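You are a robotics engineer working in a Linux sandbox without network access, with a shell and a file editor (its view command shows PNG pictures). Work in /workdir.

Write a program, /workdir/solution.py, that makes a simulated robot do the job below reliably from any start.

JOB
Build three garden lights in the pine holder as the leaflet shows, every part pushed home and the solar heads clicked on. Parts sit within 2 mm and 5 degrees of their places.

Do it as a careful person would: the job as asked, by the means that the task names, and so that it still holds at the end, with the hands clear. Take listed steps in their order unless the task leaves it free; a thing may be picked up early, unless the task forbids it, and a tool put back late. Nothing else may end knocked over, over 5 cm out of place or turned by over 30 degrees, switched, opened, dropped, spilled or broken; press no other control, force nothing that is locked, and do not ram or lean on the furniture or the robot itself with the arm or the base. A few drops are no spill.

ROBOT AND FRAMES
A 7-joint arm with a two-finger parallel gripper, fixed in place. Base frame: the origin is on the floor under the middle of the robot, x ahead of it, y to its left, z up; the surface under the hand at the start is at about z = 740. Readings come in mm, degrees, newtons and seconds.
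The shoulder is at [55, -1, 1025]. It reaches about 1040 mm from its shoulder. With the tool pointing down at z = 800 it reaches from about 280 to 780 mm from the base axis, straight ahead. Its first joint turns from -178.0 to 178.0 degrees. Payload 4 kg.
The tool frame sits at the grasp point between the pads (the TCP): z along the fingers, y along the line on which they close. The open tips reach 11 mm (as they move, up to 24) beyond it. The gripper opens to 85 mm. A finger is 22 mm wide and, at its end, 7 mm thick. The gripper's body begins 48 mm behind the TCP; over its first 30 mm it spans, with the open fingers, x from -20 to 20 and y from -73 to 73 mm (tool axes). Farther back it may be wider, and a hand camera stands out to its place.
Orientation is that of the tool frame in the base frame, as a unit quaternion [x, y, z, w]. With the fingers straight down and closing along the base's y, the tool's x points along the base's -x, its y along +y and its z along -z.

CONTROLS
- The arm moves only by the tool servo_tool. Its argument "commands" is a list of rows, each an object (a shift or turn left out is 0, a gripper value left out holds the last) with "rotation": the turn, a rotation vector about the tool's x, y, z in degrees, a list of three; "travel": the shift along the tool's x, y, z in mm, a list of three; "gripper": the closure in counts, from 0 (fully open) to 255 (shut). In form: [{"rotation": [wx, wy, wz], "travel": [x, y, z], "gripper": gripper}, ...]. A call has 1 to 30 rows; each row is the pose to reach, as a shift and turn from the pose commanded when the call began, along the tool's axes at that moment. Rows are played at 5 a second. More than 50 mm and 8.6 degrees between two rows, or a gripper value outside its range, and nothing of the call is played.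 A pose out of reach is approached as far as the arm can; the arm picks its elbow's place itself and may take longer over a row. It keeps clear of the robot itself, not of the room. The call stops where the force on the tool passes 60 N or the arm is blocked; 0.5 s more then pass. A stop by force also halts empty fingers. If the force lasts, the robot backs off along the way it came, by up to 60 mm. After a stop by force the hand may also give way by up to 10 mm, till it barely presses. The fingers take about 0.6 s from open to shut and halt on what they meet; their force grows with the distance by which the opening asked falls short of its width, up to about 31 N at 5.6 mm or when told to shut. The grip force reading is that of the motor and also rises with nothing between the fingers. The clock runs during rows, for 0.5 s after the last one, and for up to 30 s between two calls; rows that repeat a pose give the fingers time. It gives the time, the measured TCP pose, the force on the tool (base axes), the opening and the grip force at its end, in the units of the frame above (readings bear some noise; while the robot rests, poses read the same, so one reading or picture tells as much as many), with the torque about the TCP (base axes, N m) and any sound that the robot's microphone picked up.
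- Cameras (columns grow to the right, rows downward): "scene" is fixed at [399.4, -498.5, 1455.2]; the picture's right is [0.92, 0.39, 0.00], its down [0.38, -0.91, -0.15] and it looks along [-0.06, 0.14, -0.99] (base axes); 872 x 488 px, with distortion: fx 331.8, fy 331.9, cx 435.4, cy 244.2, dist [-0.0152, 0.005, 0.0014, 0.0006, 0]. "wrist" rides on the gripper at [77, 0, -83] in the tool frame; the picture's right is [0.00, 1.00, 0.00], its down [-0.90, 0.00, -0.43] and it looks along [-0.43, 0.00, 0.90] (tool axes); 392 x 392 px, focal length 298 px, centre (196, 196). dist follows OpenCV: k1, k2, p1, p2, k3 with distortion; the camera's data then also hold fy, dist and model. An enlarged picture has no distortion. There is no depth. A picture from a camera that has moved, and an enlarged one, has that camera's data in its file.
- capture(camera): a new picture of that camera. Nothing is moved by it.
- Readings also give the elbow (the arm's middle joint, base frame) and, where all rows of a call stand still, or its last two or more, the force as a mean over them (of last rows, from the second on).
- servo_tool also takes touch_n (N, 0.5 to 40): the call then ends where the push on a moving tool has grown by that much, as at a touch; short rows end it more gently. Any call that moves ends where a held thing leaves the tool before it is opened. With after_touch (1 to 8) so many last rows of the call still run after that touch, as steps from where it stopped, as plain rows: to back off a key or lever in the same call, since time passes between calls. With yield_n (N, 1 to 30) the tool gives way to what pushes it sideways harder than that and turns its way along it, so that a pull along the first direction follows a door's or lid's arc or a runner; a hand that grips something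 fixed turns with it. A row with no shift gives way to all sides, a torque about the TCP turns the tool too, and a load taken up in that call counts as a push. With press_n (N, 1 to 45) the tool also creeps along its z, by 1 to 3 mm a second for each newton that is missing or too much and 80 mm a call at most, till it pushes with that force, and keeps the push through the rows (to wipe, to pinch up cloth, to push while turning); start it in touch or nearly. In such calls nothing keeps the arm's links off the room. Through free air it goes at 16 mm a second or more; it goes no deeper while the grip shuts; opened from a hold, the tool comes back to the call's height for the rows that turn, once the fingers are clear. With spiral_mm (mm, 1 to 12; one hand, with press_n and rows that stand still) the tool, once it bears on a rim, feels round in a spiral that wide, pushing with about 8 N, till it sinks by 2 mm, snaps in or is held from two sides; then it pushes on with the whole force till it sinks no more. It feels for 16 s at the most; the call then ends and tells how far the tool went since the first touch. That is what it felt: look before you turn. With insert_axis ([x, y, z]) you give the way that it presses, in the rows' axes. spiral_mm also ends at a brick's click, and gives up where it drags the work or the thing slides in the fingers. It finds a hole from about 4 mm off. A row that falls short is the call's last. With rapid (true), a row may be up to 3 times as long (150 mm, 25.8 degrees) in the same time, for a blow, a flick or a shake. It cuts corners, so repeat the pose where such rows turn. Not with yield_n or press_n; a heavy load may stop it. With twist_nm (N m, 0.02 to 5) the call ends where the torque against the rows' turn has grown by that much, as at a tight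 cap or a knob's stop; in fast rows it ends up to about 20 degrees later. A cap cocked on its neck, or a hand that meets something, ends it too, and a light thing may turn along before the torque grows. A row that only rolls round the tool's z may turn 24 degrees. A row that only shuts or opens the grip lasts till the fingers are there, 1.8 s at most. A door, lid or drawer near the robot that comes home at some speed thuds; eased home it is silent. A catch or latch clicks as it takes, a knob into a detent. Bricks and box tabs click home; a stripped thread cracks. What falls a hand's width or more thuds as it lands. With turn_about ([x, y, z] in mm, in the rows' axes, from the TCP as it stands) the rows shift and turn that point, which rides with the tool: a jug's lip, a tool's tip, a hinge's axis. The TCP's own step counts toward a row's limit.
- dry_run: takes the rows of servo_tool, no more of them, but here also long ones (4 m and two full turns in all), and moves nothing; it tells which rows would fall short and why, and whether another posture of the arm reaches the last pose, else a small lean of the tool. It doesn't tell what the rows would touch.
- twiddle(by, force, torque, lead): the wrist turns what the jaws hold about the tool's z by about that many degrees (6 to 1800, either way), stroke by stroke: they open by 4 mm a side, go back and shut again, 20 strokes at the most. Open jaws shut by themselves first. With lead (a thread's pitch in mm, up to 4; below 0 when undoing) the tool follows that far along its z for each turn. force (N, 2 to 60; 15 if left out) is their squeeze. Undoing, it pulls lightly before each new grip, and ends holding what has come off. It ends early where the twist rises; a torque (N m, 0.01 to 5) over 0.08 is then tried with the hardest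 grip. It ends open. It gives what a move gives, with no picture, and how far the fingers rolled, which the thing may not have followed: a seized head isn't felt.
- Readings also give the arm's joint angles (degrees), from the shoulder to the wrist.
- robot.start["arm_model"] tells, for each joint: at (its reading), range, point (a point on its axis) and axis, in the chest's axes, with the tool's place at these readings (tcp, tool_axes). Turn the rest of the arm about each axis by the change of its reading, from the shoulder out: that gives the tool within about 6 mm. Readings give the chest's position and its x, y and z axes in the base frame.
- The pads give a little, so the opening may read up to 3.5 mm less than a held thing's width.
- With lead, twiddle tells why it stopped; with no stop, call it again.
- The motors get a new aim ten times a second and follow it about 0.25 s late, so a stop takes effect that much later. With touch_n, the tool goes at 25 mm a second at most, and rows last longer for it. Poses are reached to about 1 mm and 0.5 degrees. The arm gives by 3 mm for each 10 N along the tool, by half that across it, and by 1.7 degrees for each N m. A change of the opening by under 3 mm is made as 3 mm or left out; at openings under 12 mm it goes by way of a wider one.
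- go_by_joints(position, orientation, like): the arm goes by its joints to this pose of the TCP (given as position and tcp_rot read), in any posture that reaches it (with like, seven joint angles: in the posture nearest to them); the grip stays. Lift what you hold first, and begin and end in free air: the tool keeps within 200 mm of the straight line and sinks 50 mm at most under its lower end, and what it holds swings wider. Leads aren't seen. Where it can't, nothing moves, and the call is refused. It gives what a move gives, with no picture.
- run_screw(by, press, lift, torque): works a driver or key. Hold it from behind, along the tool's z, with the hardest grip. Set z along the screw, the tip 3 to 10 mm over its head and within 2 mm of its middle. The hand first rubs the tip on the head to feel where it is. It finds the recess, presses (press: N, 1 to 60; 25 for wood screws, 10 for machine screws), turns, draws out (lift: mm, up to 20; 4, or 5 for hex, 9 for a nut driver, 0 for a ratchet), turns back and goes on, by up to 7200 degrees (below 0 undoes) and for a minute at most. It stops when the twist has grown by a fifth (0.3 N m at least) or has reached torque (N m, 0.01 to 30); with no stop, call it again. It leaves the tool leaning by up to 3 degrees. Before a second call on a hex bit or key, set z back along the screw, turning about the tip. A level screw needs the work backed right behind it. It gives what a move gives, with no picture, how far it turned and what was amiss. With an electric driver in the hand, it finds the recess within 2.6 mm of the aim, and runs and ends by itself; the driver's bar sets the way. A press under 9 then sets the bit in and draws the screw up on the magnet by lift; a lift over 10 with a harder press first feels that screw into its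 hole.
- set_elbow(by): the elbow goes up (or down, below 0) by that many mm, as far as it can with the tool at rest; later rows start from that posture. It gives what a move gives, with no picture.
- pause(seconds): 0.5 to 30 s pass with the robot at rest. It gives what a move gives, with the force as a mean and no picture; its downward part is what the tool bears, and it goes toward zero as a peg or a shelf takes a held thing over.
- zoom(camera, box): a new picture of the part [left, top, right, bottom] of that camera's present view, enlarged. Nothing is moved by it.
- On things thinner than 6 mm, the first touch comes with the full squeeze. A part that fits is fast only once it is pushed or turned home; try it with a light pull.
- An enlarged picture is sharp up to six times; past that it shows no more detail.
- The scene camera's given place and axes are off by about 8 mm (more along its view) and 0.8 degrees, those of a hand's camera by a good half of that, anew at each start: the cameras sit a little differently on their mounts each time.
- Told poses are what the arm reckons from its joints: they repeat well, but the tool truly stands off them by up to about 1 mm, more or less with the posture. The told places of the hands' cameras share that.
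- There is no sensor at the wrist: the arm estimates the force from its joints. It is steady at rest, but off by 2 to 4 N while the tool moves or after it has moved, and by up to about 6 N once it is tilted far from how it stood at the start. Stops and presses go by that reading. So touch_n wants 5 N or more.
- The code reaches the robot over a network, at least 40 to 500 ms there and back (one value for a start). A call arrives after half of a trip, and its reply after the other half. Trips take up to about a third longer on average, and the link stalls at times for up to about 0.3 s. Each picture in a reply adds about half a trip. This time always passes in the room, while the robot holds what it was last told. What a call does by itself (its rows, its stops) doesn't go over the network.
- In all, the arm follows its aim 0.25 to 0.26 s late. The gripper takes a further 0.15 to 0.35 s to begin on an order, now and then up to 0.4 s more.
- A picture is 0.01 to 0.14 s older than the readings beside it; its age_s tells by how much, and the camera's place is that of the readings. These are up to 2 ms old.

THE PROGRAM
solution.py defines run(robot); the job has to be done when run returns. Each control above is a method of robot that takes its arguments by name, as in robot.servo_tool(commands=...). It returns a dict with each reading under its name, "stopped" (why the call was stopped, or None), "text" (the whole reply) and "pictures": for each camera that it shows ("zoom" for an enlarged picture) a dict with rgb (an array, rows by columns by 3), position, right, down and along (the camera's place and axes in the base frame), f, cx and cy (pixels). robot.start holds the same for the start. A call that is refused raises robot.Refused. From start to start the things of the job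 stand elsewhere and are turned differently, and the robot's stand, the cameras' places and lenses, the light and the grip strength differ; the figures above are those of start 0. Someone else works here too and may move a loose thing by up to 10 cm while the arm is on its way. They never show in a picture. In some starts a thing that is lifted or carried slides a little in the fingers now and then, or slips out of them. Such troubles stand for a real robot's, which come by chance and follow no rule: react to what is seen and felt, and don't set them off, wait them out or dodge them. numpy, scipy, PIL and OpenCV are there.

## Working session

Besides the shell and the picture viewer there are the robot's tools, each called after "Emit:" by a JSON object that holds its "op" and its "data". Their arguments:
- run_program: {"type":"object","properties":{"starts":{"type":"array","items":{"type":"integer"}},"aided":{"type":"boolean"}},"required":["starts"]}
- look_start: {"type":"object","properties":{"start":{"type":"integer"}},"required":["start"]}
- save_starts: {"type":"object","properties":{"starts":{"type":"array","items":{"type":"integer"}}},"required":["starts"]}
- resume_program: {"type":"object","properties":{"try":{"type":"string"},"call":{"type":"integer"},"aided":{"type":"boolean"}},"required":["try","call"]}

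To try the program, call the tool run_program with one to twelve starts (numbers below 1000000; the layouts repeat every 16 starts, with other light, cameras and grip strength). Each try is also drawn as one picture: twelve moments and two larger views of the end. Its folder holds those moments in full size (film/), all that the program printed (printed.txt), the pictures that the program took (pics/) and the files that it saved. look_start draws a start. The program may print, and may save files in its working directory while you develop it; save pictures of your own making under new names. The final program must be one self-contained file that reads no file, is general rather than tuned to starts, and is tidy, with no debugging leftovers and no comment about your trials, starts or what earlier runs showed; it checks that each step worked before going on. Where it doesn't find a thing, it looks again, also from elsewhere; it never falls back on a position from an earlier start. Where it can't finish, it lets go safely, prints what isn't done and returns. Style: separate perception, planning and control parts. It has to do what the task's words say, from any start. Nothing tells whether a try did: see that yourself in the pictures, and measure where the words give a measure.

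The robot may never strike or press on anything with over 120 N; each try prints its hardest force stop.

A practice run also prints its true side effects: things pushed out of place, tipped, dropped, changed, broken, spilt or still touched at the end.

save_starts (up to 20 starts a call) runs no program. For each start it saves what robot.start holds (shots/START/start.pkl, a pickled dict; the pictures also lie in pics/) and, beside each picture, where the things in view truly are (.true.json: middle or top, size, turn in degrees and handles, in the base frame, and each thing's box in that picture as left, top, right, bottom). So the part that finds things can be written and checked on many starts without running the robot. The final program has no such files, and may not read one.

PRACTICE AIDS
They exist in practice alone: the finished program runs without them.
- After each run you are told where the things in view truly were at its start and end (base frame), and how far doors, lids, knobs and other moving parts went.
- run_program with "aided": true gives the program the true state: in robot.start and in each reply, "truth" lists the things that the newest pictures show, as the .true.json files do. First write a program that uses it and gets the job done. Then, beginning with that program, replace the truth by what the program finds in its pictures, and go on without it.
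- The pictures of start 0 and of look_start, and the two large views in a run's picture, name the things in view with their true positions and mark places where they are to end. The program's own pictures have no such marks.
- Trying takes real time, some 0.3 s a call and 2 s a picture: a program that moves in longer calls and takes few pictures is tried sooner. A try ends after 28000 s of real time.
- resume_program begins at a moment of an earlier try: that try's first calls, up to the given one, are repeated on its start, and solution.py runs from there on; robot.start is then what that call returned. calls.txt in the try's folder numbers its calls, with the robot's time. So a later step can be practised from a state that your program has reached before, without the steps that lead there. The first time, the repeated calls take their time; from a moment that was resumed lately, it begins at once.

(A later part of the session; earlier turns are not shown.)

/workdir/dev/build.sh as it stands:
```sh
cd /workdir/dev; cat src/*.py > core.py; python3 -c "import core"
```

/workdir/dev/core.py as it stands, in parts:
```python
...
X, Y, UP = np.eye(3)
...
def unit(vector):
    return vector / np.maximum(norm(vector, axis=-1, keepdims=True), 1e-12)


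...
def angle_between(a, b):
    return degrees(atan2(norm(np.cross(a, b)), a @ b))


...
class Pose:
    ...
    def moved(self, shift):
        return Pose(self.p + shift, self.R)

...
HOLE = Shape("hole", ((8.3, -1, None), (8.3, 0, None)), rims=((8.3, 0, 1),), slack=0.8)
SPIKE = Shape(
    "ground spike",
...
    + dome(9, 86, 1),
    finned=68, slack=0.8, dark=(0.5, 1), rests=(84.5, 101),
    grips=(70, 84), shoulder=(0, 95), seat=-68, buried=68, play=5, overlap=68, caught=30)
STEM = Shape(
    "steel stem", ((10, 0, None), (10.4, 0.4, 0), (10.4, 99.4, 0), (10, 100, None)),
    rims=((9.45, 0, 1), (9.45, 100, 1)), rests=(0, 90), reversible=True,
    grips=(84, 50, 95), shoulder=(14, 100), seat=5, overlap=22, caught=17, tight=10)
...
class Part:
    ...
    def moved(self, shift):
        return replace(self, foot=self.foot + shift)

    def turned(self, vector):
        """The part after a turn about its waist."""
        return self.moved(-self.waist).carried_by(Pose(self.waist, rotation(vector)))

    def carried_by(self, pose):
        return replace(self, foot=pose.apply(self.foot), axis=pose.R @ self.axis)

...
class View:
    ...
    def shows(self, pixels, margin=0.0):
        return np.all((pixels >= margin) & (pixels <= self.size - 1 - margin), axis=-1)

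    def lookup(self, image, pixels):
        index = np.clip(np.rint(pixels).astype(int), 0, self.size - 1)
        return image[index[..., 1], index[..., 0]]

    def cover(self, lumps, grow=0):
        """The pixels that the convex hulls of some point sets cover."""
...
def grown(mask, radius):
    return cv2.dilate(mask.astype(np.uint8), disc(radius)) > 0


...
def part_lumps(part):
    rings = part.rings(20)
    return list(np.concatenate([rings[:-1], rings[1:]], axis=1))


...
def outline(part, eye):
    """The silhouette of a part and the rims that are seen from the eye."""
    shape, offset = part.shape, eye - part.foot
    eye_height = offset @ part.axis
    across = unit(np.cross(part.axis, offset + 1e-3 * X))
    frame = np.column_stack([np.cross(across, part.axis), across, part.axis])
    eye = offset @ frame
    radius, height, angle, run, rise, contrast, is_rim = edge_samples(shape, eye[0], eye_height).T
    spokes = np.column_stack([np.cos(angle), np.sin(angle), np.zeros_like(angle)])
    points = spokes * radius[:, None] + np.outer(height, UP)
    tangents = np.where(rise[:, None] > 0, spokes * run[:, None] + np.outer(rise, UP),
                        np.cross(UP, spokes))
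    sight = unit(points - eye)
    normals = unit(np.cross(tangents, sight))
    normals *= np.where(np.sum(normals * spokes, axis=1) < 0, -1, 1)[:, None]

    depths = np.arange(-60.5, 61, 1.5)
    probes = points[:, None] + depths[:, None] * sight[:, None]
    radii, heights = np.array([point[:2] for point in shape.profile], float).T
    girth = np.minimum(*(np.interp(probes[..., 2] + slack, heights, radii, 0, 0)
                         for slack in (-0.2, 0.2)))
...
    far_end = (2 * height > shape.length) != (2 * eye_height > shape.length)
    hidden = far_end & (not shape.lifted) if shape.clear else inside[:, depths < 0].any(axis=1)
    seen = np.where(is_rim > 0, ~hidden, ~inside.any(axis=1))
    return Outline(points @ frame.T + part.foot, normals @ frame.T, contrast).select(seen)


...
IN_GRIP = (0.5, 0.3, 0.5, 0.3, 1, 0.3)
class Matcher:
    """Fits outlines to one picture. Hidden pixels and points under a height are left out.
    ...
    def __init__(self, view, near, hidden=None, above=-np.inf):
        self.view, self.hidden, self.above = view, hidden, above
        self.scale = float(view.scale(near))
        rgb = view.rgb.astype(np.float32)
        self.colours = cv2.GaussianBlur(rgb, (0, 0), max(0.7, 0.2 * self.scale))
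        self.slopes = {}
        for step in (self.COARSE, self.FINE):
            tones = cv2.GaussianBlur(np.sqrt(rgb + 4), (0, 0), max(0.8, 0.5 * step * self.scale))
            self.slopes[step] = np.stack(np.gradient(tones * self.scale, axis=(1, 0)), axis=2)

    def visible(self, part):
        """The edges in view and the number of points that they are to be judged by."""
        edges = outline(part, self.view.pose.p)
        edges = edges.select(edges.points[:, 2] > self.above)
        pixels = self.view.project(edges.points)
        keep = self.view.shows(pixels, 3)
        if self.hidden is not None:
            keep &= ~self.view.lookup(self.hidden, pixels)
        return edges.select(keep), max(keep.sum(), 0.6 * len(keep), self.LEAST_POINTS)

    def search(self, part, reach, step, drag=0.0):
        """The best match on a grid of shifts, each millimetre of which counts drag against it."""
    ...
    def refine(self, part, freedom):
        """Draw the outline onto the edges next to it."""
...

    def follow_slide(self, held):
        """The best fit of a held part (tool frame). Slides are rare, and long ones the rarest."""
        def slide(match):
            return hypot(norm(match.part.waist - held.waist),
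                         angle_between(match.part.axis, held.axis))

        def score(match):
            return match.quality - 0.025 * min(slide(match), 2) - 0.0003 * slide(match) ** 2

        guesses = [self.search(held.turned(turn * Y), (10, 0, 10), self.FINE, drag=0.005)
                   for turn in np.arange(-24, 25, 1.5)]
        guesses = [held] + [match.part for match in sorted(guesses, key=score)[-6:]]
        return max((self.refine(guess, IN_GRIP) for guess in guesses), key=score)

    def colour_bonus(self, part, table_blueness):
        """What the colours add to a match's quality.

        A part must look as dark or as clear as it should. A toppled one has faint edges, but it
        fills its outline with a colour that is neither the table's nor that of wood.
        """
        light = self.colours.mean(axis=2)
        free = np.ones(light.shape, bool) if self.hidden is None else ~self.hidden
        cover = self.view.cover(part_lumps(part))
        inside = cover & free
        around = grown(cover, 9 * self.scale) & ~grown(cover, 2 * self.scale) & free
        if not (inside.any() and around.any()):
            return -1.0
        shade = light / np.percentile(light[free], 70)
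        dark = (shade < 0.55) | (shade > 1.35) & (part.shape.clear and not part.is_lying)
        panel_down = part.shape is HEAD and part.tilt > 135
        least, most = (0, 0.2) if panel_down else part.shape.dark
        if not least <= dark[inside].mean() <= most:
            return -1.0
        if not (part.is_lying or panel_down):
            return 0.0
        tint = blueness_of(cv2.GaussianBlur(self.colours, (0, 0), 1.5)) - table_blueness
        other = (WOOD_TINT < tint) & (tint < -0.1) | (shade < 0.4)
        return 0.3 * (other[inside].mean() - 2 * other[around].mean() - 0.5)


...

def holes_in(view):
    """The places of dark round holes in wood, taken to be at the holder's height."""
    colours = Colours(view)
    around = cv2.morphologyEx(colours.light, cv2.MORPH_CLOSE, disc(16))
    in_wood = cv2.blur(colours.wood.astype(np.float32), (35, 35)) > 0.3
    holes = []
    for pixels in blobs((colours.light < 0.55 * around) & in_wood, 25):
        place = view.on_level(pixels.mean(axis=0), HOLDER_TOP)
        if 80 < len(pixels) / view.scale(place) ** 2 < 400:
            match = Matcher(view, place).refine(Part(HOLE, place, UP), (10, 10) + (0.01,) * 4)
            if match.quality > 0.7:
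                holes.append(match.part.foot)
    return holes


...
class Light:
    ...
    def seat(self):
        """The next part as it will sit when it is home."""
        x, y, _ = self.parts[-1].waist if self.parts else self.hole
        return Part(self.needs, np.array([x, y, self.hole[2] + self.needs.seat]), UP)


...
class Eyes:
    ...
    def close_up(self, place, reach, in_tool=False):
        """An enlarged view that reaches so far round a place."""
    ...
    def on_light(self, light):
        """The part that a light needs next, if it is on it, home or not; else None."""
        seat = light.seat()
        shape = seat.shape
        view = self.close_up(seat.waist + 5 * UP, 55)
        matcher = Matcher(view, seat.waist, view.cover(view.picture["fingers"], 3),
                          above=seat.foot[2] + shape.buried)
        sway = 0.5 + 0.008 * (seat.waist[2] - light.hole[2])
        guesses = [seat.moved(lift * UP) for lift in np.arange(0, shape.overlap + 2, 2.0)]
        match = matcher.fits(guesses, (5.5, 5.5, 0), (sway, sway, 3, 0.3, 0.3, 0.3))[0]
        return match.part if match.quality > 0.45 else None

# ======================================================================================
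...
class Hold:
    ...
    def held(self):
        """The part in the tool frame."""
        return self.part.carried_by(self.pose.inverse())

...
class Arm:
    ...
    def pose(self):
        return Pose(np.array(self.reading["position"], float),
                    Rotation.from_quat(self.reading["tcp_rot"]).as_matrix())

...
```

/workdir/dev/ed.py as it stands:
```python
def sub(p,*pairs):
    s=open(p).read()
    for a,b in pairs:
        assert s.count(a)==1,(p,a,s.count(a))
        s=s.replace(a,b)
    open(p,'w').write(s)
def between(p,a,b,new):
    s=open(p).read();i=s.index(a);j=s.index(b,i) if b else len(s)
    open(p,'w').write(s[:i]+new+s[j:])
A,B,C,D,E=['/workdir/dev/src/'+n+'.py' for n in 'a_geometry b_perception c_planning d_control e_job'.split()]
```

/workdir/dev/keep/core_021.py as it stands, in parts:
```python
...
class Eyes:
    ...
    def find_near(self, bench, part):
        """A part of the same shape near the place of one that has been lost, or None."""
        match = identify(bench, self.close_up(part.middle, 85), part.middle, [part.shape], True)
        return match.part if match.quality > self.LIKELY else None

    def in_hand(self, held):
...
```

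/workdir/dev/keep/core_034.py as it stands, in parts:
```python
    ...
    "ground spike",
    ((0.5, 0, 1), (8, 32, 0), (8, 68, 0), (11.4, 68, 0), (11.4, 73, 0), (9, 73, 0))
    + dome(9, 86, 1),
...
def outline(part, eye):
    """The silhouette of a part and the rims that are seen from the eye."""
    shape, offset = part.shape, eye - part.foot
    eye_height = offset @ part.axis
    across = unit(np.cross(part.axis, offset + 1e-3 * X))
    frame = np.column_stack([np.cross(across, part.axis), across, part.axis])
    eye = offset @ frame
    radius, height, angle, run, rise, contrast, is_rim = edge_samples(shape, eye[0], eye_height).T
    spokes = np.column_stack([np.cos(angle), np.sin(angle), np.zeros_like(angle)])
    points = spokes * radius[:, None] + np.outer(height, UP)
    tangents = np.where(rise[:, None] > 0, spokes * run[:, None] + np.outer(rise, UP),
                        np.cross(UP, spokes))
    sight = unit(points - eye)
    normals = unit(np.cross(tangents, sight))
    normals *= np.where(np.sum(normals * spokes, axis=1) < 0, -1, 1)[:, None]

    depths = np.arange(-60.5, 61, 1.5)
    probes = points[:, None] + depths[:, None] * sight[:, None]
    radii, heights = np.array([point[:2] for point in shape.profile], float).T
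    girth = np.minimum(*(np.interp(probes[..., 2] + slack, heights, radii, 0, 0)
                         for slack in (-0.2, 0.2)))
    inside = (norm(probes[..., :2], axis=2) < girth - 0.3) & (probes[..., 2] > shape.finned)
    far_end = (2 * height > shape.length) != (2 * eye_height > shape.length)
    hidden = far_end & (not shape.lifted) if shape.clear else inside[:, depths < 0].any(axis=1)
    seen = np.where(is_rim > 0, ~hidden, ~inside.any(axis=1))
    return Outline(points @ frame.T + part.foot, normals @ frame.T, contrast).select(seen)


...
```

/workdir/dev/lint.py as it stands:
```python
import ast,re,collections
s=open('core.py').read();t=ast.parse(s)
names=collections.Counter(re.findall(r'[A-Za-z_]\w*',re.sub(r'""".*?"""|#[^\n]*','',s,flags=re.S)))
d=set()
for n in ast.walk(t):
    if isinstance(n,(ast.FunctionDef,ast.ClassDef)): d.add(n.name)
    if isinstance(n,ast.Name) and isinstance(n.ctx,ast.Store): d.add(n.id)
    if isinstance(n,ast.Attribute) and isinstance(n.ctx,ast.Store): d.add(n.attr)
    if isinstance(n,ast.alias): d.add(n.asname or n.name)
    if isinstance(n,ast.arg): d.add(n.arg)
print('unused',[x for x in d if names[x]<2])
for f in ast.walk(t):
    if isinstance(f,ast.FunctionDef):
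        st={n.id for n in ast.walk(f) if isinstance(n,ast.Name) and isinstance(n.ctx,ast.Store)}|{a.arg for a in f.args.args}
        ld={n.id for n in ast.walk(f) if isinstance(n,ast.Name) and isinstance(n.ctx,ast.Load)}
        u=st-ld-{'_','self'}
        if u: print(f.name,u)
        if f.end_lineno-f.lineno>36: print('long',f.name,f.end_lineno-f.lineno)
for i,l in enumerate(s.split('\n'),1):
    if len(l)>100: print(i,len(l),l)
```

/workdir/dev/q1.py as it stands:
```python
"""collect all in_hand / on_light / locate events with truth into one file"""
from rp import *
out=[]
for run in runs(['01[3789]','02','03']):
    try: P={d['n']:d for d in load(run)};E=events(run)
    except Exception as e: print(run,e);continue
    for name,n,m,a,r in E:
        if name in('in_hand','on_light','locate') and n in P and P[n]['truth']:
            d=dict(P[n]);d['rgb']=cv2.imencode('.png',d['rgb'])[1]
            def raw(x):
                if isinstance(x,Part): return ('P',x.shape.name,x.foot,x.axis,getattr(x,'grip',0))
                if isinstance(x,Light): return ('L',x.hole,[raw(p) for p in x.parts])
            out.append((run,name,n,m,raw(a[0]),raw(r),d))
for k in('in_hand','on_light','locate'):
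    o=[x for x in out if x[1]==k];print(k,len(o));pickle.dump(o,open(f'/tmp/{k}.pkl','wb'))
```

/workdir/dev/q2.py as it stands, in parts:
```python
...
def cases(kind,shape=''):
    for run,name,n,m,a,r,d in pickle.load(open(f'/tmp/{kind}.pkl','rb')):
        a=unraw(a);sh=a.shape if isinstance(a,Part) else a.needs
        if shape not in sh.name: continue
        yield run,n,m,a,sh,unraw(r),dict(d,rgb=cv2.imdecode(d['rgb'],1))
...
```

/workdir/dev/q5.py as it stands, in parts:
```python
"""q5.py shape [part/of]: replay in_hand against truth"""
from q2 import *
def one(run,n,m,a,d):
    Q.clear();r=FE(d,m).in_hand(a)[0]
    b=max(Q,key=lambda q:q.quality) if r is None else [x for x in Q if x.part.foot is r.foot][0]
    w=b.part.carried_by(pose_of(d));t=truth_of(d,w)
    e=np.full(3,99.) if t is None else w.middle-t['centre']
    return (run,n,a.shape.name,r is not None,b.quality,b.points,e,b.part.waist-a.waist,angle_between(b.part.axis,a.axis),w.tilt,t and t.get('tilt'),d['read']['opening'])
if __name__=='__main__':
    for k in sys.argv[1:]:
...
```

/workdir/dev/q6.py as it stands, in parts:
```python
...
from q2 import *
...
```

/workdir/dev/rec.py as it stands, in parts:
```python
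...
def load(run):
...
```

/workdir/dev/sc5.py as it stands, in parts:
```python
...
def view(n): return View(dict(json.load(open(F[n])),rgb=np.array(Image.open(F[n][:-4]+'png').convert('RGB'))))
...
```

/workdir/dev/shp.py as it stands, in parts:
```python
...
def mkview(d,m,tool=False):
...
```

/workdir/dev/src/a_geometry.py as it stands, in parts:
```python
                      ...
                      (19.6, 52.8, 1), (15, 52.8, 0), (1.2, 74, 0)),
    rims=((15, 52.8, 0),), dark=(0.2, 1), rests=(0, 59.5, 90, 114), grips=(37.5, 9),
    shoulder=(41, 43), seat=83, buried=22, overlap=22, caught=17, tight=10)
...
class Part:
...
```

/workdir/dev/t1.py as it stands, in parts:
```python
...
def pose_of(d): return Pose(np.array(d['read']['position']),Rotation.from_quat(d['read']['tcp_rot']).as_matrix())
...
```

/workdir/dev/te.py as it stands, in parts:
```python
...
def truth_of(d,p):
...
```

```bash
cd /workdir/dev; export OMP_NUM_THREADS=1 OPENBLAS_NUM_THREADS=1; cat ed.py; cp core.py keep/core_034.py
cat > q9.py <<'E'
"""q9.py shape variant every: in_hand on hard cases and a sample, plain and with perturbed priors"""
from q5 import *
import core
k,var,every=sys.argv[1],sys.argv[2],int(sys.argv[3])
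def follow(V0,A,B,C):
    def follow_slide(self,held):
        usual=self.visible(held)[1]
        def slide(match): return hypot(norm(match.part.waist-held.waist),angle_between(match.part.axis,held.axis))
        def score(match):
            sh=match.part.waist-held.waist;deep=abs(sh@unit(held.waist-self.view.pose.p))
            return (match.quality-V0)*match.points/usual-A*min(slide(match),2)-B*slide(match)**2-C*deep
        guesses=[self.search(held.turned(turn*Y),(10,0,10),self.FINE,drag=0.005) for turn in np.arange(-24,25,1.5)]
        guesses=[held]+[m.part for m in sorted(guesses,key=score)[-6:]]
        return max((self.refine(g,IN_GRIP) for g in guesses),key=score)
    return follow_slide
if var!='core': Matcher.follow_slide=follow(*eval(var))
try: R={(r[0],r[1]):r for r in pickle.load(open(f'/tmp/r_{k}.pkl','rb'))}
except Exception: R={}
g=np.random.default_rng(0);E=[[],[],[]]
for i,(run,n,m,a,sh,r,d) in enumerate(cases('in_hand_'+k)):
    if d['read']['opening']>sh.width+5: continue
    T=pose_of(d);t=truth_of(d,a.carried_by(T));pe=norm(a.carried_by(T).middle-t['centre'])
    bad=(run,n) in R and abs(R[run,n][6]).max()>=2.5 or pe>3.5
    if not(bad or i%every==0): continue
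    an=g.uniform(0,2*np.pi);p=a.turned(g.uniform(-8,8)*Y).moved(g.uniform(2,6)*np.array([cos(an),0,sin(an)]))
    for j,b in ([(0,a)] if bad else [(1,a),(2,p)]):
        x=one(run,n,m,b,d);e=norm(x[6]);dt=abs(x[9]-x[10]) if x[10] is not None else 0
        if sh is STEM: dt=min(dt,abs(180-x[9]-x[10]))
        E[j].append((e,dt,x[4]))
        if (e>4 or dt>4) and len(sys.argv)>4: print(j,run,n,'pe%.1f'%pe,'q%.2f n%d'%x[4:6],'e',x[6].round(1),'d',x[7].round(1),'a%.0f t%.0f/%s'%x[8:11])
for j,nm in enumerate(('hard','plain','perturbed')):
    A=np.array(E[j])
    if len(A): print(var,k,nm,len(A),'e>3:',(A[:,0]>3).sum(),'e>5:',(A[:,0]>5).sum(),'tilt>3:',(A[:,1]>3).sum(),'>6:',(A[:,1]>6).sum(),'mean %.2f'%A[:,0].mean(),'qmin %.2f'%A[:,2].min())
E
python3 - <<'E'
from ed import *
sub(A,('((0.5, 0, 1), (8, 32, 0), (8, 68, 0), (11.4, 68, 0), (11.4, 73, 0), (9, 73, 0))','((0.8, 0, 1), (8, 32, 0), (8, 68, 0), (11.4, 68, 0), (11.4, 73, 0), (9, 73, 0))'))
sub(B,('''    inside = (norm(probes[..., :2], axis=2) < girth - 0.3) & (probes[..., 2] > shape.finned)
''','''    girth *= np.where(probes[..., 2] > shape.finned, 1.0, 0.7)
    inside = norm(probes[..., :2], axis=2) < girth - 0.3
'''))
E
./build.sh; (time python3 q9.py spike core 8) > /tmp/a.txt 2>&1 & (time python3 q9.py spike ".3,.025,.0003,0" 8 v) > /tmp/b.txt 2>&1; wait; cat /tmp/a.txt /tmp/b.txt
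```

```text
def sub(p,*pairs):
    s=open(p).read()
    for a,b in pairs:
        assert s.count(a)==1,(p,a,s.count(a))
        s=s.replace(a,b)
    open(p,'w').write(s)
def between(p,a,b,new):
    s=open(p).read();i=s.index(a);j=s.index(b,i) if b else len(s)
    open(p,'w').write(s[:i]+new+s[j:])
A,B,C,D,E=['/workdir/dev/src/'+n+'.py' for n in 'a_geometry b_perception c_planning d_control e_job'.split()]
core spike hard 70 e>3: 54 e>5: 47 tilt>3: 54 >6: 46 mean 7.09 qmin 0.53
core spike plain 68 e>3: 1 e>5: 1 tilt>3: 1 >6: 1 mean 1.13 qmin 0.73
core spike perturbed 68 e>3: 6 e>5: 2 tilt>3: 3 >6: 2 mean 1.85 qmin 0.75

real	1m30.750s
user	1m28.411s
sys	0m1.318s
0 018_start57 84 pe0.8 q0.77 n55 e [ 2.7 -1.8 -6.6] d [-3.8 -0.1  5.6] a1 t1/1
0 018_start59 86 pe1.7 q0.72 n46 e [ 6.1  5.  -4.4] d [-1.5 -0.   4.8] a13 t13/4
0 018_start59 92 pe11.5 q0.76 n43 e [ 5.7  4.7 -6.7] d [ 1.7 -0.1 -1.7] a1 t1/9
0 018_start59 100 pe10.2 q0.77 n44 e [ 6.5  4.7 -4. ] d [ 2.6  0.  -2.6] a3 t3/8
0 018_start59 106 pe10.3 q0.75 n39 e [ 5.8  4.3 -7.3] d [0.3 0.  0.1] a0 t0/9
0 018_start59 112 pe10.8 q0.75 n42 e [ 6.4  4.4 -7.7] d [ 0.3 -0.  -0.1] a1 t1/9
0 018_start59 118 pe11.1 q0.74 n40 e [ 5.9  5.  -7.8] d [ 0.1 -0.  -0.1] a0 t0/9
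0 018_start59 124 pe10.7 q0.79 n41 e [ 6.8  5.7 -1.8] d [ 3.4  0.  -4.1] a4 t4/10
0 018_start59 132 pe11.6 q0.77 n39 e [ 7.3  4.7 -7.3] d [ 0.3  0.1 -0.1] a1 t1/12
0 018_start59 144 pe12.0 q0.82 n41 e [ -1.7  -5.7 -10. ] d [ 0.1  0.1 -0.2] a1 t85/96
0 019_start62 83 pe0.7 q0.80 n44 e [ 3.8 -6.2 -1.6] d [-3.8  0.2  6.4] a2 t92/90
0 019_start62 213 pe1.4 q0.71 n29 e [-1.6  1.2 -9.4] d [0.8 0.1 4.7] a15 t70/84
0 019_start62 219 pe10.5 q0.82 n48 e [ 5.5 -4.2 -7.8] d [-1.5  0.1  2.2] a5 t5/15
2 019_start63 83 pe1.0 q0.81 n99 e [-0.7 -1.4 -0.1] d [-1.8 -0.   2.3] a0 t5/0
0 019_start66 167 pe9.8 q0.77 n95 e [-6.5 -3.8 -4.7] d [2.  0.1 2.1] a7 t7/25
0 019_start66 179 pe8.5 q0.71 n96 e [-6.3 -3.6 -3.2] d [ 0.2  0.  -0.3] a1 t1/17
0 019_start66 185 pe7.5 q0.71 n95 e [-5.4 -3.4 -3.1] d [ 0.1 -0.  -0.2] a0 t0/17
0 019_start66 191 pe7.2 q0.71 n98 e [-5.5 -2.6 -3.9] d [-0.8 -0.   0.3] a1 t1/16
0 019_start66 197 pe7.0 q0.76 n99 e [-4.2 -2.2 -1.1] d [-3.3  0.1  1.1] a8 t9/16
0 019_start66 203 pe6.6 q0.72 n95 e [-5.  -2.4 -3.4] d [-0.2 -0.   0. ] a0 t1/15
0 019_start66 209 pe6.7 q0.74 n99 e [-5.7 -3.  -1.6] d [-2.4  0.   1.4] a4 t4/16
0 019_start66 215 pe7.3 q0.71 n97 e [-5.  -3.2 -4.3] d [-0.1 -0.1  0.1] a0 t0/17
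0 019_start66 225 pe7.6 q0.75 n97 e [ 0.  -4.  -6.4] d [-0.1 -0.   0.1] a0 t85/101
2 019_start69 84 pe0.5 q0.83 n57 e [ 3.  -2.  -6.8] d [-2.2 -0.   2.3] a1 t3/1
0 021_start59 93 pe1.2 q0.81 n34 e [ 1.9  2.2 -3.6] d [-1.5  0.   3.6] a3 t3/1
2 022_start73 88 pe1.2 q0.76 n58 e [ 2.9 -0.9 -6.9] d [1.7 0.2 8.6] a4 t3/1
0 022_start75 96 pe1.3 q0.62 n55 e [  1.9   1.8 -10.2] d [-5.3  0.   9.4] a2 t3/1
2 023_start78 602 pe0.5 q0.84 n94 e [2.5 3.6 0.3] d [-0.1 -0.   0.8] a0 t6/1
1 024_start77 405 pe0.8 q0.81 n67 e [ 0.9 -2.3 -3.5] d [-2.2  0.1  3.8] a2 t2/1
1 024_start78 409 pe1.3 q0.79 n55 e [ 1.7 -0.4 -6.2] d [-3.3  0.1  6.3] a2 t2/1
1 024_start86 432 pe1.1 q0.82 n43 e [ 5.3  4.5 -1.7] d [ 1.4 -0.1  3.4] a10 t9/0
2 024_start86 432 pe1.1 q0.80 n43 e [ 5.4  4.7 -1.6] d [-0.8 -0.2  1.8] a9 t10/0
0 027_start90 269 pe1.3 q0.77 n55 e [ 1.6  1.2 -6.4] d [-4.1 -0.2  6.3] a2 t2/1
1 027_start90 363 pe1.8 q0.79 n43 e [ 7.1  2.9 -1.3] d [ 1.8 -0.1  2.6] a10 t11/0
2 027_start90 363 pe1.8 q0.63 n52 e [-3.3  0.1 -8. ] d [-2.1 -0.   5.7] a3 t10/0
0 027_start91 175 pe2.8 q0.76 n43 e [ 9.  -2.3  1.5] d [ 2.8 -0.1  0.9] a10 t10/5
0 027_start92 179 pe1.4 q0.63 n116 e [ -1.9   1.1 -11.5] d [-4.9 -0.4  4.7] a11 t79/90
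0 027_start92 191 pe8.9 q0.61 n115 e [-1.5  8.6  0.7] d [ 0.2 -0.1 -0. ] a0 t1/7
0 027_start92 201 pe8.9 q0.63 n115 e [-1.7  8.3  0.8] d [ 0.2  0.1 -0.2] a0 t0/6
0 027_start92 207 pe8.4 q0.64 n115 e [-1.4  7.8  0.1] d [ 0.3  0.  -0.2] a0 t0/6
0 028_start101 168 pe3.7 q0.80 n63 e [ 2.9  2.5 -5.3] d [-6.5 -0.2  7.9] a0 t0/3
0 028_start94 89 pe2.8 q0.82 n44 e [ 1.4 -8.3  2.4] d [ 3.8  0.1 -0.6] a11 t11/2
0 028_start94 134 pe0.5 q0.82 n51 e [ 1.8 -4.9 -1.7] d [-3.2 -0.2  4.8] a2 t92/90
0 028_start94 144 pe6.2 q0.76 n51 e [ 2.4 -0.8 -6.5] d [-2.  -0.1 -1. ] a2 t2/5
0 028_start94 190 pe3.0 q0.81 n48 e [ 0.2 -1.9 -5.9] d [-2.7  0.   5.1] a3 t2/5
2 028_start97 93 pe1.0 q0.79 n55 e [ 2.3  0.6 -6.3] d [-7.1 -0.1  4.8] a2 t2/1
2 028_start98 132 pe1.2 q0.75 n101 e [-0.1  0.3  2.2] d [ 1.   0.1 -0.3] a0 t8/1
2 028_start99 172 pe0.8 q0.79 n53 e [ 2.3 -0.  -5.8] d [-6.3 -0.2  0.7] a2 t1/1
2 031_start116 133 pe1.5 q0.80 n58 e [ 1.6  2.4 -6.6] d [-7.1 -0.   9.6] a1 t3/0
0 034_start123 97 pe1.7 q0.69 n48 e [ 1.3  0.1 -6.4] d [-2.7  0.1  4.9] a1 t1/1
.3,.025,.0003,0 spike hard 70 e>3: 45 e>5: 34 tilt>3: 26 >6: 22 mean 5.24 qmin 0.61
.3,.025,.0003,0 spike plain 68 e>3: 4 e>5: 3 tilt>3: 2 >6: 2 mean 1.36 qmin 0.73
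.3,.025,.0003,0 spike perturbed 68 e>3: 14 e>5: 7 tilt>3: 7 >6: 3 mean 2.29 qmin 0.63

real	1m30.766s
user	1m29.391s
sys	0m1.206s
```

```bash
cd /workdir/dev; export OMP_NUM_THREADS=1 OPENBLAS_NUM_THREADS=1
python3 - <<'E'
from ed import *
between('q9.py','def follow(V0','if var!=','''def follow(W,A,B,C,drag=.005):
    def follow_slide(self,held):
        light=self.colours.mean(axis=2);free=~self.hidden
        dark=np.where(light<.6*np.percentile(light[free],70),1.,-1.)*free
        def slide(match): return hypot(norm(match.part.waist-held.waist),angle_between(match.part.axis,held.axis))
        def score(match):
            sh=match.part.waist-held.waist;deep=abs(sh@unit(held.waist-self.view.pose.p))
            fill=dark[self.view.cover(part_lumps(match.part))].sum()/self.scale**2/500 if W else 0
            return match.quality+W*fill-A*min(slide(match),2)-B*slide(match)**2-C*deep
        guesses=[self.search(held.turned(turn*Y),(10,0,10),self.FINE,drag=drag) for turn in np.arange(-24,25,1.5)]
        guesses=[held]+[m.part for m in sorted(guesses,key=score)[-6:]]
        return max((self.refine(g,IN_GRIP) for g in guesses),key=score)
    return follow_slide
''')
E
(python3 q9.py spike "2,.025,.0003,0" 8 v) > /tmp/a.txt 2>&1 & (python3 q9.py spike "2,.025,.0003,.01,.012" 8 v) > /tmp/b.txt 2>&1; wait; tail -3 /tmp/a.txt; cat /tmp/b.txt
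```

```text
2,.025,.0003,0 spike hard 70 e>3: 14 e>5: 6 tilt>3: 6 >6: 2 mean 2.18 qmin 0.59
2,.025,.0003,0 spike plain 68 e>3: 1 e>5: 0 tilt>3: 0 >6: 0 mean 1.08 qmin 0.73
2,.025,.0003,0 spike perturbed 68 e>3: 3 e>5: 0 tilt>3: 3 >6: 1 mean 1.55 qmin 0.74
0 018_start59 92 pe11.5 q0.86 n34 e [-0.4  1.  -4.7] d [ 0.4 -0.  -5.4] a9 t9/9
0 018_start59 112 pe10.8 q0.79 n43 e [-0.7  0.1 -4.4] d [-0.4  0.1 -5. ] a10 t10/9
0 018_start59 144 pe12.0 q0.72 n43 e [-1.4 -4.4 -3.1] d [-0.8  0.1 -3.5] a10 t95/96
0 019_start62 187 pe11.4 q0.59 n57 e [ 3.6 -1.2  2.1] d [-4.2  0.2 -1.3] a22 t107/108
0 019_start62 213 pe1.4 q0.55 n36 e [-3.5  1.4 -2.2] d [-1.4  0.4  3. ] a3 t82/84
0 019_start66 167 pe9.8 q0.79 n91 e [-2.  -1.1 -1.2] d [0.2 0.1 0.7] a20 t21/25
2 023_start77 254 pe0.7 q0.67 n88 e [-0.6  0.3 -2.5] d [4.5 0.1 3.2] a8 t78/84
0 023_start78 562 pe7.6 q0.82 n44 e [-1.6  0.5  3.9] d [-2.4  0.  -1.6] a14 t14/15
0 027_start90 309 pe11.4 q0.80 n52 e [-1.4 -0.4  4. ] d [-3.7  0.  -1.8] a21 t21/23
0 027_start92 179 pe1.4 q0.63 n114 e [-0.4  0.5 -3.6] d [0.4 0.2 0.1] a9 t81/90
0 027_start92 191 pe8.9 q0.62 n112 e [-1.4  7.5  0.7] d [ 0.3  0.1 -0.2] a2 t2/7
0 027_start92 201 pe8.9 q0.63 n113 e [-1.5  6.9  0.9] d [ 0.2  0.1 -0.3] a4 t4/6
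0 027_start92 207 pe8.4 q0.68 n110 e [-1.1  5.7  0.4] d [ 0.3  0.1 -0.4] a5 t5/6
2 028_start104 81 pe0.6 q0.82 n105 e [-1.2  0.5  1.6] d [ 0.7 -0.1  0.4] a1 t96/90
0 028_start94 144 pe6.2 q0.79 n46 e [ 1.7 -0.7 -4.7] d [-0.8 -0.  -2.7] a3 t3/5
2,.025,.0003,.01,.012 spike hard 70 e>3: 22 e>5: 5 tilt>3: 5 >6: 1 mean 2.36 qmin 0.55
2,.025,.0003,.01,.012 spike plain 68 e>3: 0 e>5: 0 tilt>3: 1 >6: 0 mean 1.07 qmin 0.73
2,.025,.0003,.01,.012 spike perturbed 68 e>3: 1 e>5: 0 tilt>3: 3 >6: 2 mean 1.54 qmin 0.67
```

```bash
cd /workdir/dev; export OMP_NUM_THREADS=1 OPENBLAS_NUM_THREADS=1
python3 - <<'E'
from ed import *
sub(A,('rests=(0, 59.5, 90, 114), grips=(37.5, 9),','rests=(0, 59.5, 90, 114, 131), grips=(37.5, 9),'))
sub(B,('''        self.view, self.hidden, self.above = view, hidden, above
''','''        self.view, self.above = view, above
        self.free = np.ones(view.rgb.shape[:2], bool) if hidden is None else ~hidden
'''),
('''        self.slopes = {}
''','''        light = self.colours.mean(axis=2)
        self.shade = light / np.percentile(light[self.free] if self.free.any() else light, 70)
        self.slopes = {}
'''),
('''        keep = self.view.shows(pixels, 3)
        if self.hidden is not None:
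            keep &= ~self.view.lookup(self.hidden, pixels)
''','''        keep = self.view.shows(pixels, 3) & self.view.lookup(self.free, pixels)
'''),
('''    def follow_slide(self, held):
        """The best fit of a held part (tool frame). Slides are rare, and long ones the rarest."""
        def slide(match):
            return hypot(norm(match.part.waist - held.waist),
                         angle_between(match.part.axis, held.axis))

        def score(match):
            return match.quality - 0.025 * min(slide(match), 2) - 0.0003 * slide(match) ** 2
''','''    def black_area(self, part):
        """By how many square millimetres black outweighs other colours in a part's outline."""
        inside = self.view.cover(part_lumps(part)) & self.free
        return np.sign(0.6 - self.shade[inside]).sum() / self.scale ** 2

    def follow_slide(self, held):
        """The best fit of a held part (tool frame). Slides are rare, and long ones the rarest.

        A spike is seen nearly end on. There its black area tells more than its edges do.
        """
        def score(match):
            slide = hypot(norm(match.part.waist - held.waist),
                          angle_between(match.part.axis, held.axis))
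            area = self.black_area(match.part) if held.shape.name == SPIKE.name else 0.0
            return match.quality + 0.004 * area - 0.025 * min(slide, 2) - 0.0003 * slide ** 2
'''),
('self.FINE, drag=0.005)','self.FINE, drag=0.007)'),
('''        light = self.colours.mean(axis=2)
        free = np.ones(light.shape, bool) if self.hidden is None else ~self.hidden
        cover = self.view.cover(part_lumps(part))
        inside = cover & free
        around = grown(cover, 9 * self.scale) & ~grown(cover, 2 * self.scale) & free
''','''        cover, shade = self.view.cover(part_lumps(part)), self.shade
        inside = cover & self.free
        around = grown(cover, 9 * self.scale) & ~grown(cover, 2 * self.scale) & self.free
'''),
('''        shade = light / np.percentile(light[free], 70)
''',''),
('''        view = self.close_up(seat.waist + 5 * UP, 55)
''','''        view = self.close_up(seat.waist + 5 * UP, 55)
        if shape is SPIKE and match_hole(view, light.hole).quality > 0.7:
            return None
'''),
('''        return match.part if match.quality > 0.45 else None
''','''        return match.part if match.quality > self.LIKELY else None
'''),
('''def holes_in(view):
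''','''def match_hole(view, place):
    return Matcher(view, place).refine(Part(HOLE, place, UP), (10, 10) + (0.01,) * 4)


def holes_in(view):
'''),
('''            match = Matcher(view, place).refine(Part(HOLE, place, UP), (10, 10) + (0.01,) * 4)
''','''            match = match_hole(view, place)
'''))
E
./build.sh; python3 lint.py
cat > q10.py <<'E'
from q2 import *
q=[]
for run,n,m,a,sh,r,d in cases('on_light','spike'):
    q.append((round(match_hole(mkview(d,m),a.hole).quality,2),run,n))
print(sorted(q)[-8:])
E
python3 q10.py & (for k in stem head; do python3 q9.py $k core 10 v; done) ; wait
```

```text
unused []
long calibrate 39
[(0.38, '025_start85', 293), (0.38, '034_start126', 99), (0.39, '019_start62', 101), (0.4, '034_start127', 96), (0.41, '021_start59', 104), (0.41, '026_start87', 270), (0.91, '034_start131', 205), (0.92, '034_start131', 215)]
0 028_start94 267 pe15.4 q0.62 n71 e [ 2.6 -0.8  5.4] d [ 4.3 -0.5 10. ] a2 t2/1
0 031_start116 292 pe20.5 q0.57 n63 e [ 1.5  4.6 13.5] d [ 5.5 -0.   8.7] a4 t4/1
0 031_start116 295 pe13.9 q0.74 n69 e [1.4 1.3 6.8] d [-5.5  0.   5. ] a2 t2/3
1 031_start132 289 pe0.7 q0.79 n62 e [0.7 1.6 7.4] d [ 4.7  0.1 -6.2] a1 t1/0
2 031_start132 289 pe0.7 q0.79 n64 e [0.5 0.7 4.5] d [ 5.   0.2 -2.3] a6 t0/0
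0 031_start132 292 pe6.4 q0.78 n62 e [0.5 1.9 6. ] d [-0.1 -0.1  0.1] a0 t0/1
1 034_start123 303 pe0.5 q0.81 n57 e [1.1 0.4 5.4] d [ 3.4  0.1 -4.7] a1 t1/0
2 034_start123 303 pe0.5 q0.81 n48 e [-8.3 -9.   0.9] d [-0.8  0.   2.4] a10 t14/0
0 034_start123 306 pe5.0 q0.74 n59 e [1.  0.7 4.9] d [-0.   0.1 -0. ] a0 t0/0
0 034_start131 273 pe20.0 q0.55 n69 e [ 5.9 -1.8 11.3] d [ 6.4 -0.2  9.6] a3 t3/1
core stem hard 9 e>3: 7 e>5: 6 tilt>3: 1 >6: 0 mean 6.44 qmin 0.55
core stem plain 50 e>3: 2 e>5: 2 tilt>3: 0 >6: 0 mean 1.05 qmin 0.76
core stem perturbed 50 e>3: 11 e>5: 1 tilt>3: 1 >6: 1 mean 2.16 qmin 0.78
0 025_start87 128 pe3.6 q0.69 n76 e [0.9 3.  0.4] d [-0.1  0.1  0.4] a0 t180/1
2 034_start122 614 pe0.9 q0.87 n111 e [0.2 0.1 0.1] d [ 4.1  0.2 -1.9] a2 t5/0
core head hard 5 e>3: 1 e>5: 0 tilt>3: 1 >6: 1 mean 1.69 qmin 0.69
core head plain 64 e>3: 0 e>5: 0 tilt>3: 0 >6: 0 mean 0.83 qmin 0.71
core head perturbed 64 e>3: 0 e>5: 0 tilt>3: 3 >6: 0 mean 0.99 qmin 0.69
```

```bash
cd /workdir/dev; export OMP_NUM_THREADS=1 OPENBLAS_NUM_THREADS=1; python3 q6.py stem 028_94:267 031_116:292 031_132:289 034_123:303 & (for k in lens base; do python3 q9.py $k core 10 v; done); wait
```

```text
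core lens hard 15 e>3: 0 e>5: 0 tilt>3: 0 >6: 0 mean 0.71 qmin 0.63
core lens plain 53 e>3: 0 e>5: 0 tilt>3: 0 >6: 0 mean 0.84 qmin 0.51
core lens perturbed 53 e>3: 0 e>5: 0 tilt>3: 0 >6: 0 mean 0.86 qmin 0.49
0 018_start56 445 pe0.8 q0.65 n90 e [-0.5  4.5 -4.1] d [-2.3 -0.1  5. ] a7 t82/90
0 019_start72 445 pe1.2 q0.66 n91 e [-1.8  4.9 -4.3] d [-2.6 -0.   5. ] a7 t83/90
0 028_start104 517 pe0.4 q0.63 n92 e [-1.7  4.4 -4.5] d [-2.6  0.2  5.7] a7 t83/90
1 034_start121 432 pe2.6 q0.51 n99 e [-0.8 -0.4 -2.3] d [ 0.1  0.1 -0.3] a1 t1/154
2 034_start121 432 pe2.6 q0.54 n98 e [-0.9 -0.  -1.3] d [-2.  -0.  -0.9] a4 t2/154
core base hard 15 e>3: 5 e>5: 3 tilt>3: 3 >6: 3 mean 2.81 qmin 0.59
core base plain 52 e>3: 0 e>5: 0 tilt>3: 1 >6: 1 mean 0.89 qmin 0.51
core base perturbed 52 e>3: 0 e>5: 0 tilt>3: 1 >6: 1 mean 1.03 qmin 0.54
```

View /tmp/m.png

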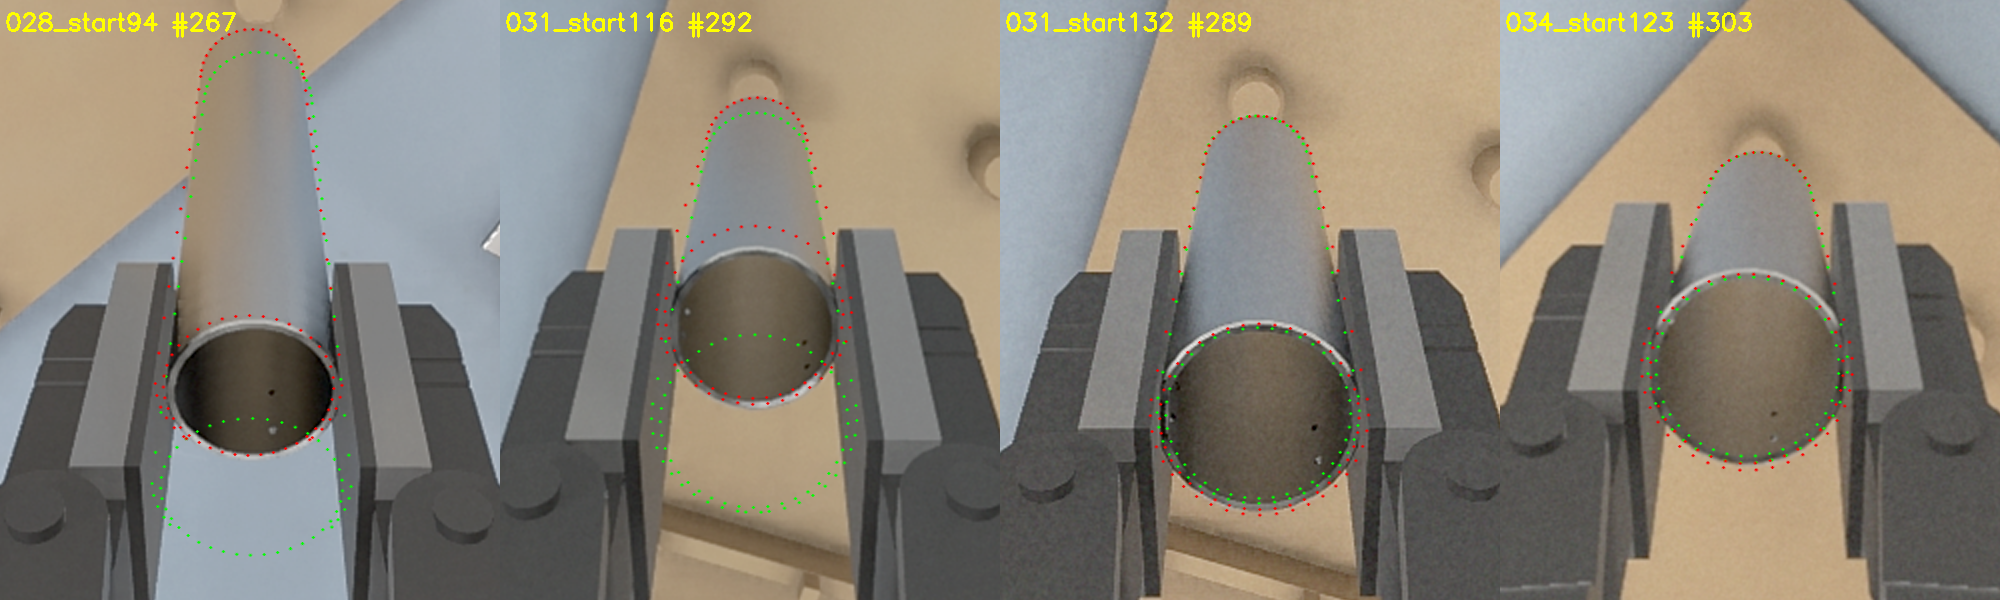

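```bash
cd /workdir/dev; export OMP_NUM_THREADS=1 OPENBLAS_NUM_THREADS=1
python3 - <<'E'
from ed import *
sub(B,('''0.025 * min(slide, 2) - 0.0003 * slide ** 2
''','''0.04 * sqrt(slide)
'''),
('''        guesses = [self.search(held.turned(turn * Y), (10, 0, 10), self.FINE, drag=0.007)
                   for turn in np.arange(-24, 25, 1.5)]
        guesses = [held] + [match.part for match in sorted(guesses, key=score)[-6:]]
''','''        guesses = [held.moved(-drop * held.axis).turned(turn * Y) for drop in (0, 10, 20)
                   for turn in np.arange(-24, 25, 1.5) if drop == 0 or abs(turn) < 4]
        matches = [self.search(guess, (10, 0, 10), self.FINE, drag=0.007) for guess in guesses]
        guesses = [held] + [match.part for match in sorted(matches, key=score)[-6:]]
'''))
E
./build.sh; (for k in stem lens head; do python3 q9.py $k core 10 v; done) > /tmp/a.txt 2>&1 & (python3 q9.py spike core 8; python3 q9.py base core 10 v) > /tmp/b.txt 2>&1; wait; cat /tmp/a.txt /tmp/b.txt
```

```text
2 031_start116 251 pe0.8 q0.85 n69 e [-0.9 -2.  -3.5] d [-1.5  0.  -1.2] a0 t1/0
0 031_start116 295 pe13.9 q0.74 n69 e [1.4 1.3 6.8] d [-5.5  0.   5. ] a2 t2/3
1 031_start132 289 pe0.7 q0.79 n62 e [0.7 1.6 7.4] d [ 4.7  0.1 -6.2] a1 t1/0
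2 031_start132 289 pe0.7 q0.79 n64 e [0.5 0.7 4.5] d [ 5.   0.2 -2.3] a6 t0/0
0 031_start132 292 pe6.4 q0.78 n62 e [0.5 1.9 6. ] d [-0.1 -0.1  0.1] a0 t0/1
1 034_start123 303 pe0.5 q0.81 n57 e [1.1 0.4 5.4] d [ 3.4  0.1 -4.7] a1 t1/0
2 034_start123 303 pe0.5 q0.79 n59 e [1.  0.2 4.1] d [5.5 0.1 0.3] a3 t1/0
0 034_start123 306 pe5.0 q0.74 n59 e [1.  0.7 4.9] d [-0.   0.1 -0. ] a0 t0/0
core stem hard 9 e>3: 4 e>5: 3 tilt>3: 0 >6: 0 mean 3.18 qmin 0.73
core stem plain 50 e>3: 2 e>5: 2 tilt>3: 0 >6: 0 mean 1.10 qmin 0.76
core stem perturbed 50 e>3: 9 e>5: 0 tilt>3: 0 >6: 0 mean 1.95 qmin 0.78
core lens hard 15 e>3: 0 e>5: 0 tilt>3: 0 >6: 0 mean 0.72 qmin 0.63
core lens plain 53 e>3: 0 e>5: 0 tilt>3: 0 >6: 0 mean 0.82 qmin 0.51
core lens perturbed 53 e>3: 0 e>5: 0 tilt>3: 0 >6: 0 mean 0.85 qmin 0.49
0 025_start87 128 pe3.6 q0.69 n76 e [0.9 3.  0.4] d [-0.1  0.1  0.4] a0 t180/1
2 034_start122 614 pe0.9 q0.87 n111 e [0.2 0.1 0.1] d [ 4.1  0.2 -1.9] a2 t5/0
core head hard 5 e>3: 1 e>5: 0 tilt>3: 1 >6: 1 mean 1.62 qmin 0.69
core head plain 64 e>3: 0 e>5: 0 tilt>3: 0 >6: 0 mean 0.84 qmin 0.72
core head perturbed 64 e>3: 0 e>5: 0 tilt>3: 2 >6: 0 mean 1.02 qmin 0.70
core spike hard 70 e>3: 13 e>5: 4 tilt>3: 5 >6: 2 mean 2.01 qmin 0.59
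core spike plain 68 e>3: 0 e>5: 0 tilt>3: 0 >6: 0 mean 1.04 qmin 0.74
core spike perturbed 68 e>3: 2 e>5: 0 tilt>3: 3 >6: 1 mean 1.42 qmin 0.73
0 018_start56 445 pe0.8 q0.65 n90 e [-0.5  4.5 -4.1] d [-2.3 -0.1  5. ] a7 t82/90
0 026_start89 635 pe2.1 q0.40 n120 e [-0.8  1.3 -3.4] d [-1.1  0.   1.2] a1 t92/104
0 028_start104 517 pe0.4 q0.63 n92 e [-1.7  4.4 -4.5] d [-2.6  0.2  5.7] a7 t83/90
1 034_start121 432 pe2.6 q0.55 n98 e [-0.7 -0.3 -2. ] d [ 0.3  0.  -0.5] a1 t2/154
2 034_start121 432 pe2.6 q0.53 n97 e [-0.9 -0.1 -1.7] d [-2.3  0.  -0.7] a1 t1/154
core base hard 15 e>3: 4 e>5: 2 tilt>3: 3 >6: 3 mean 2.41 qmin 0.40
core base plain 52 e>3: 0 e>5: 0 tilt>3: 1 >6: 1 mean 0.94 qmin 0.55
core base perturbed 52 e>3: 0 e>5: 0 tilt>3: 1 >6: 1 mean 1.02 qmin 0.53
```

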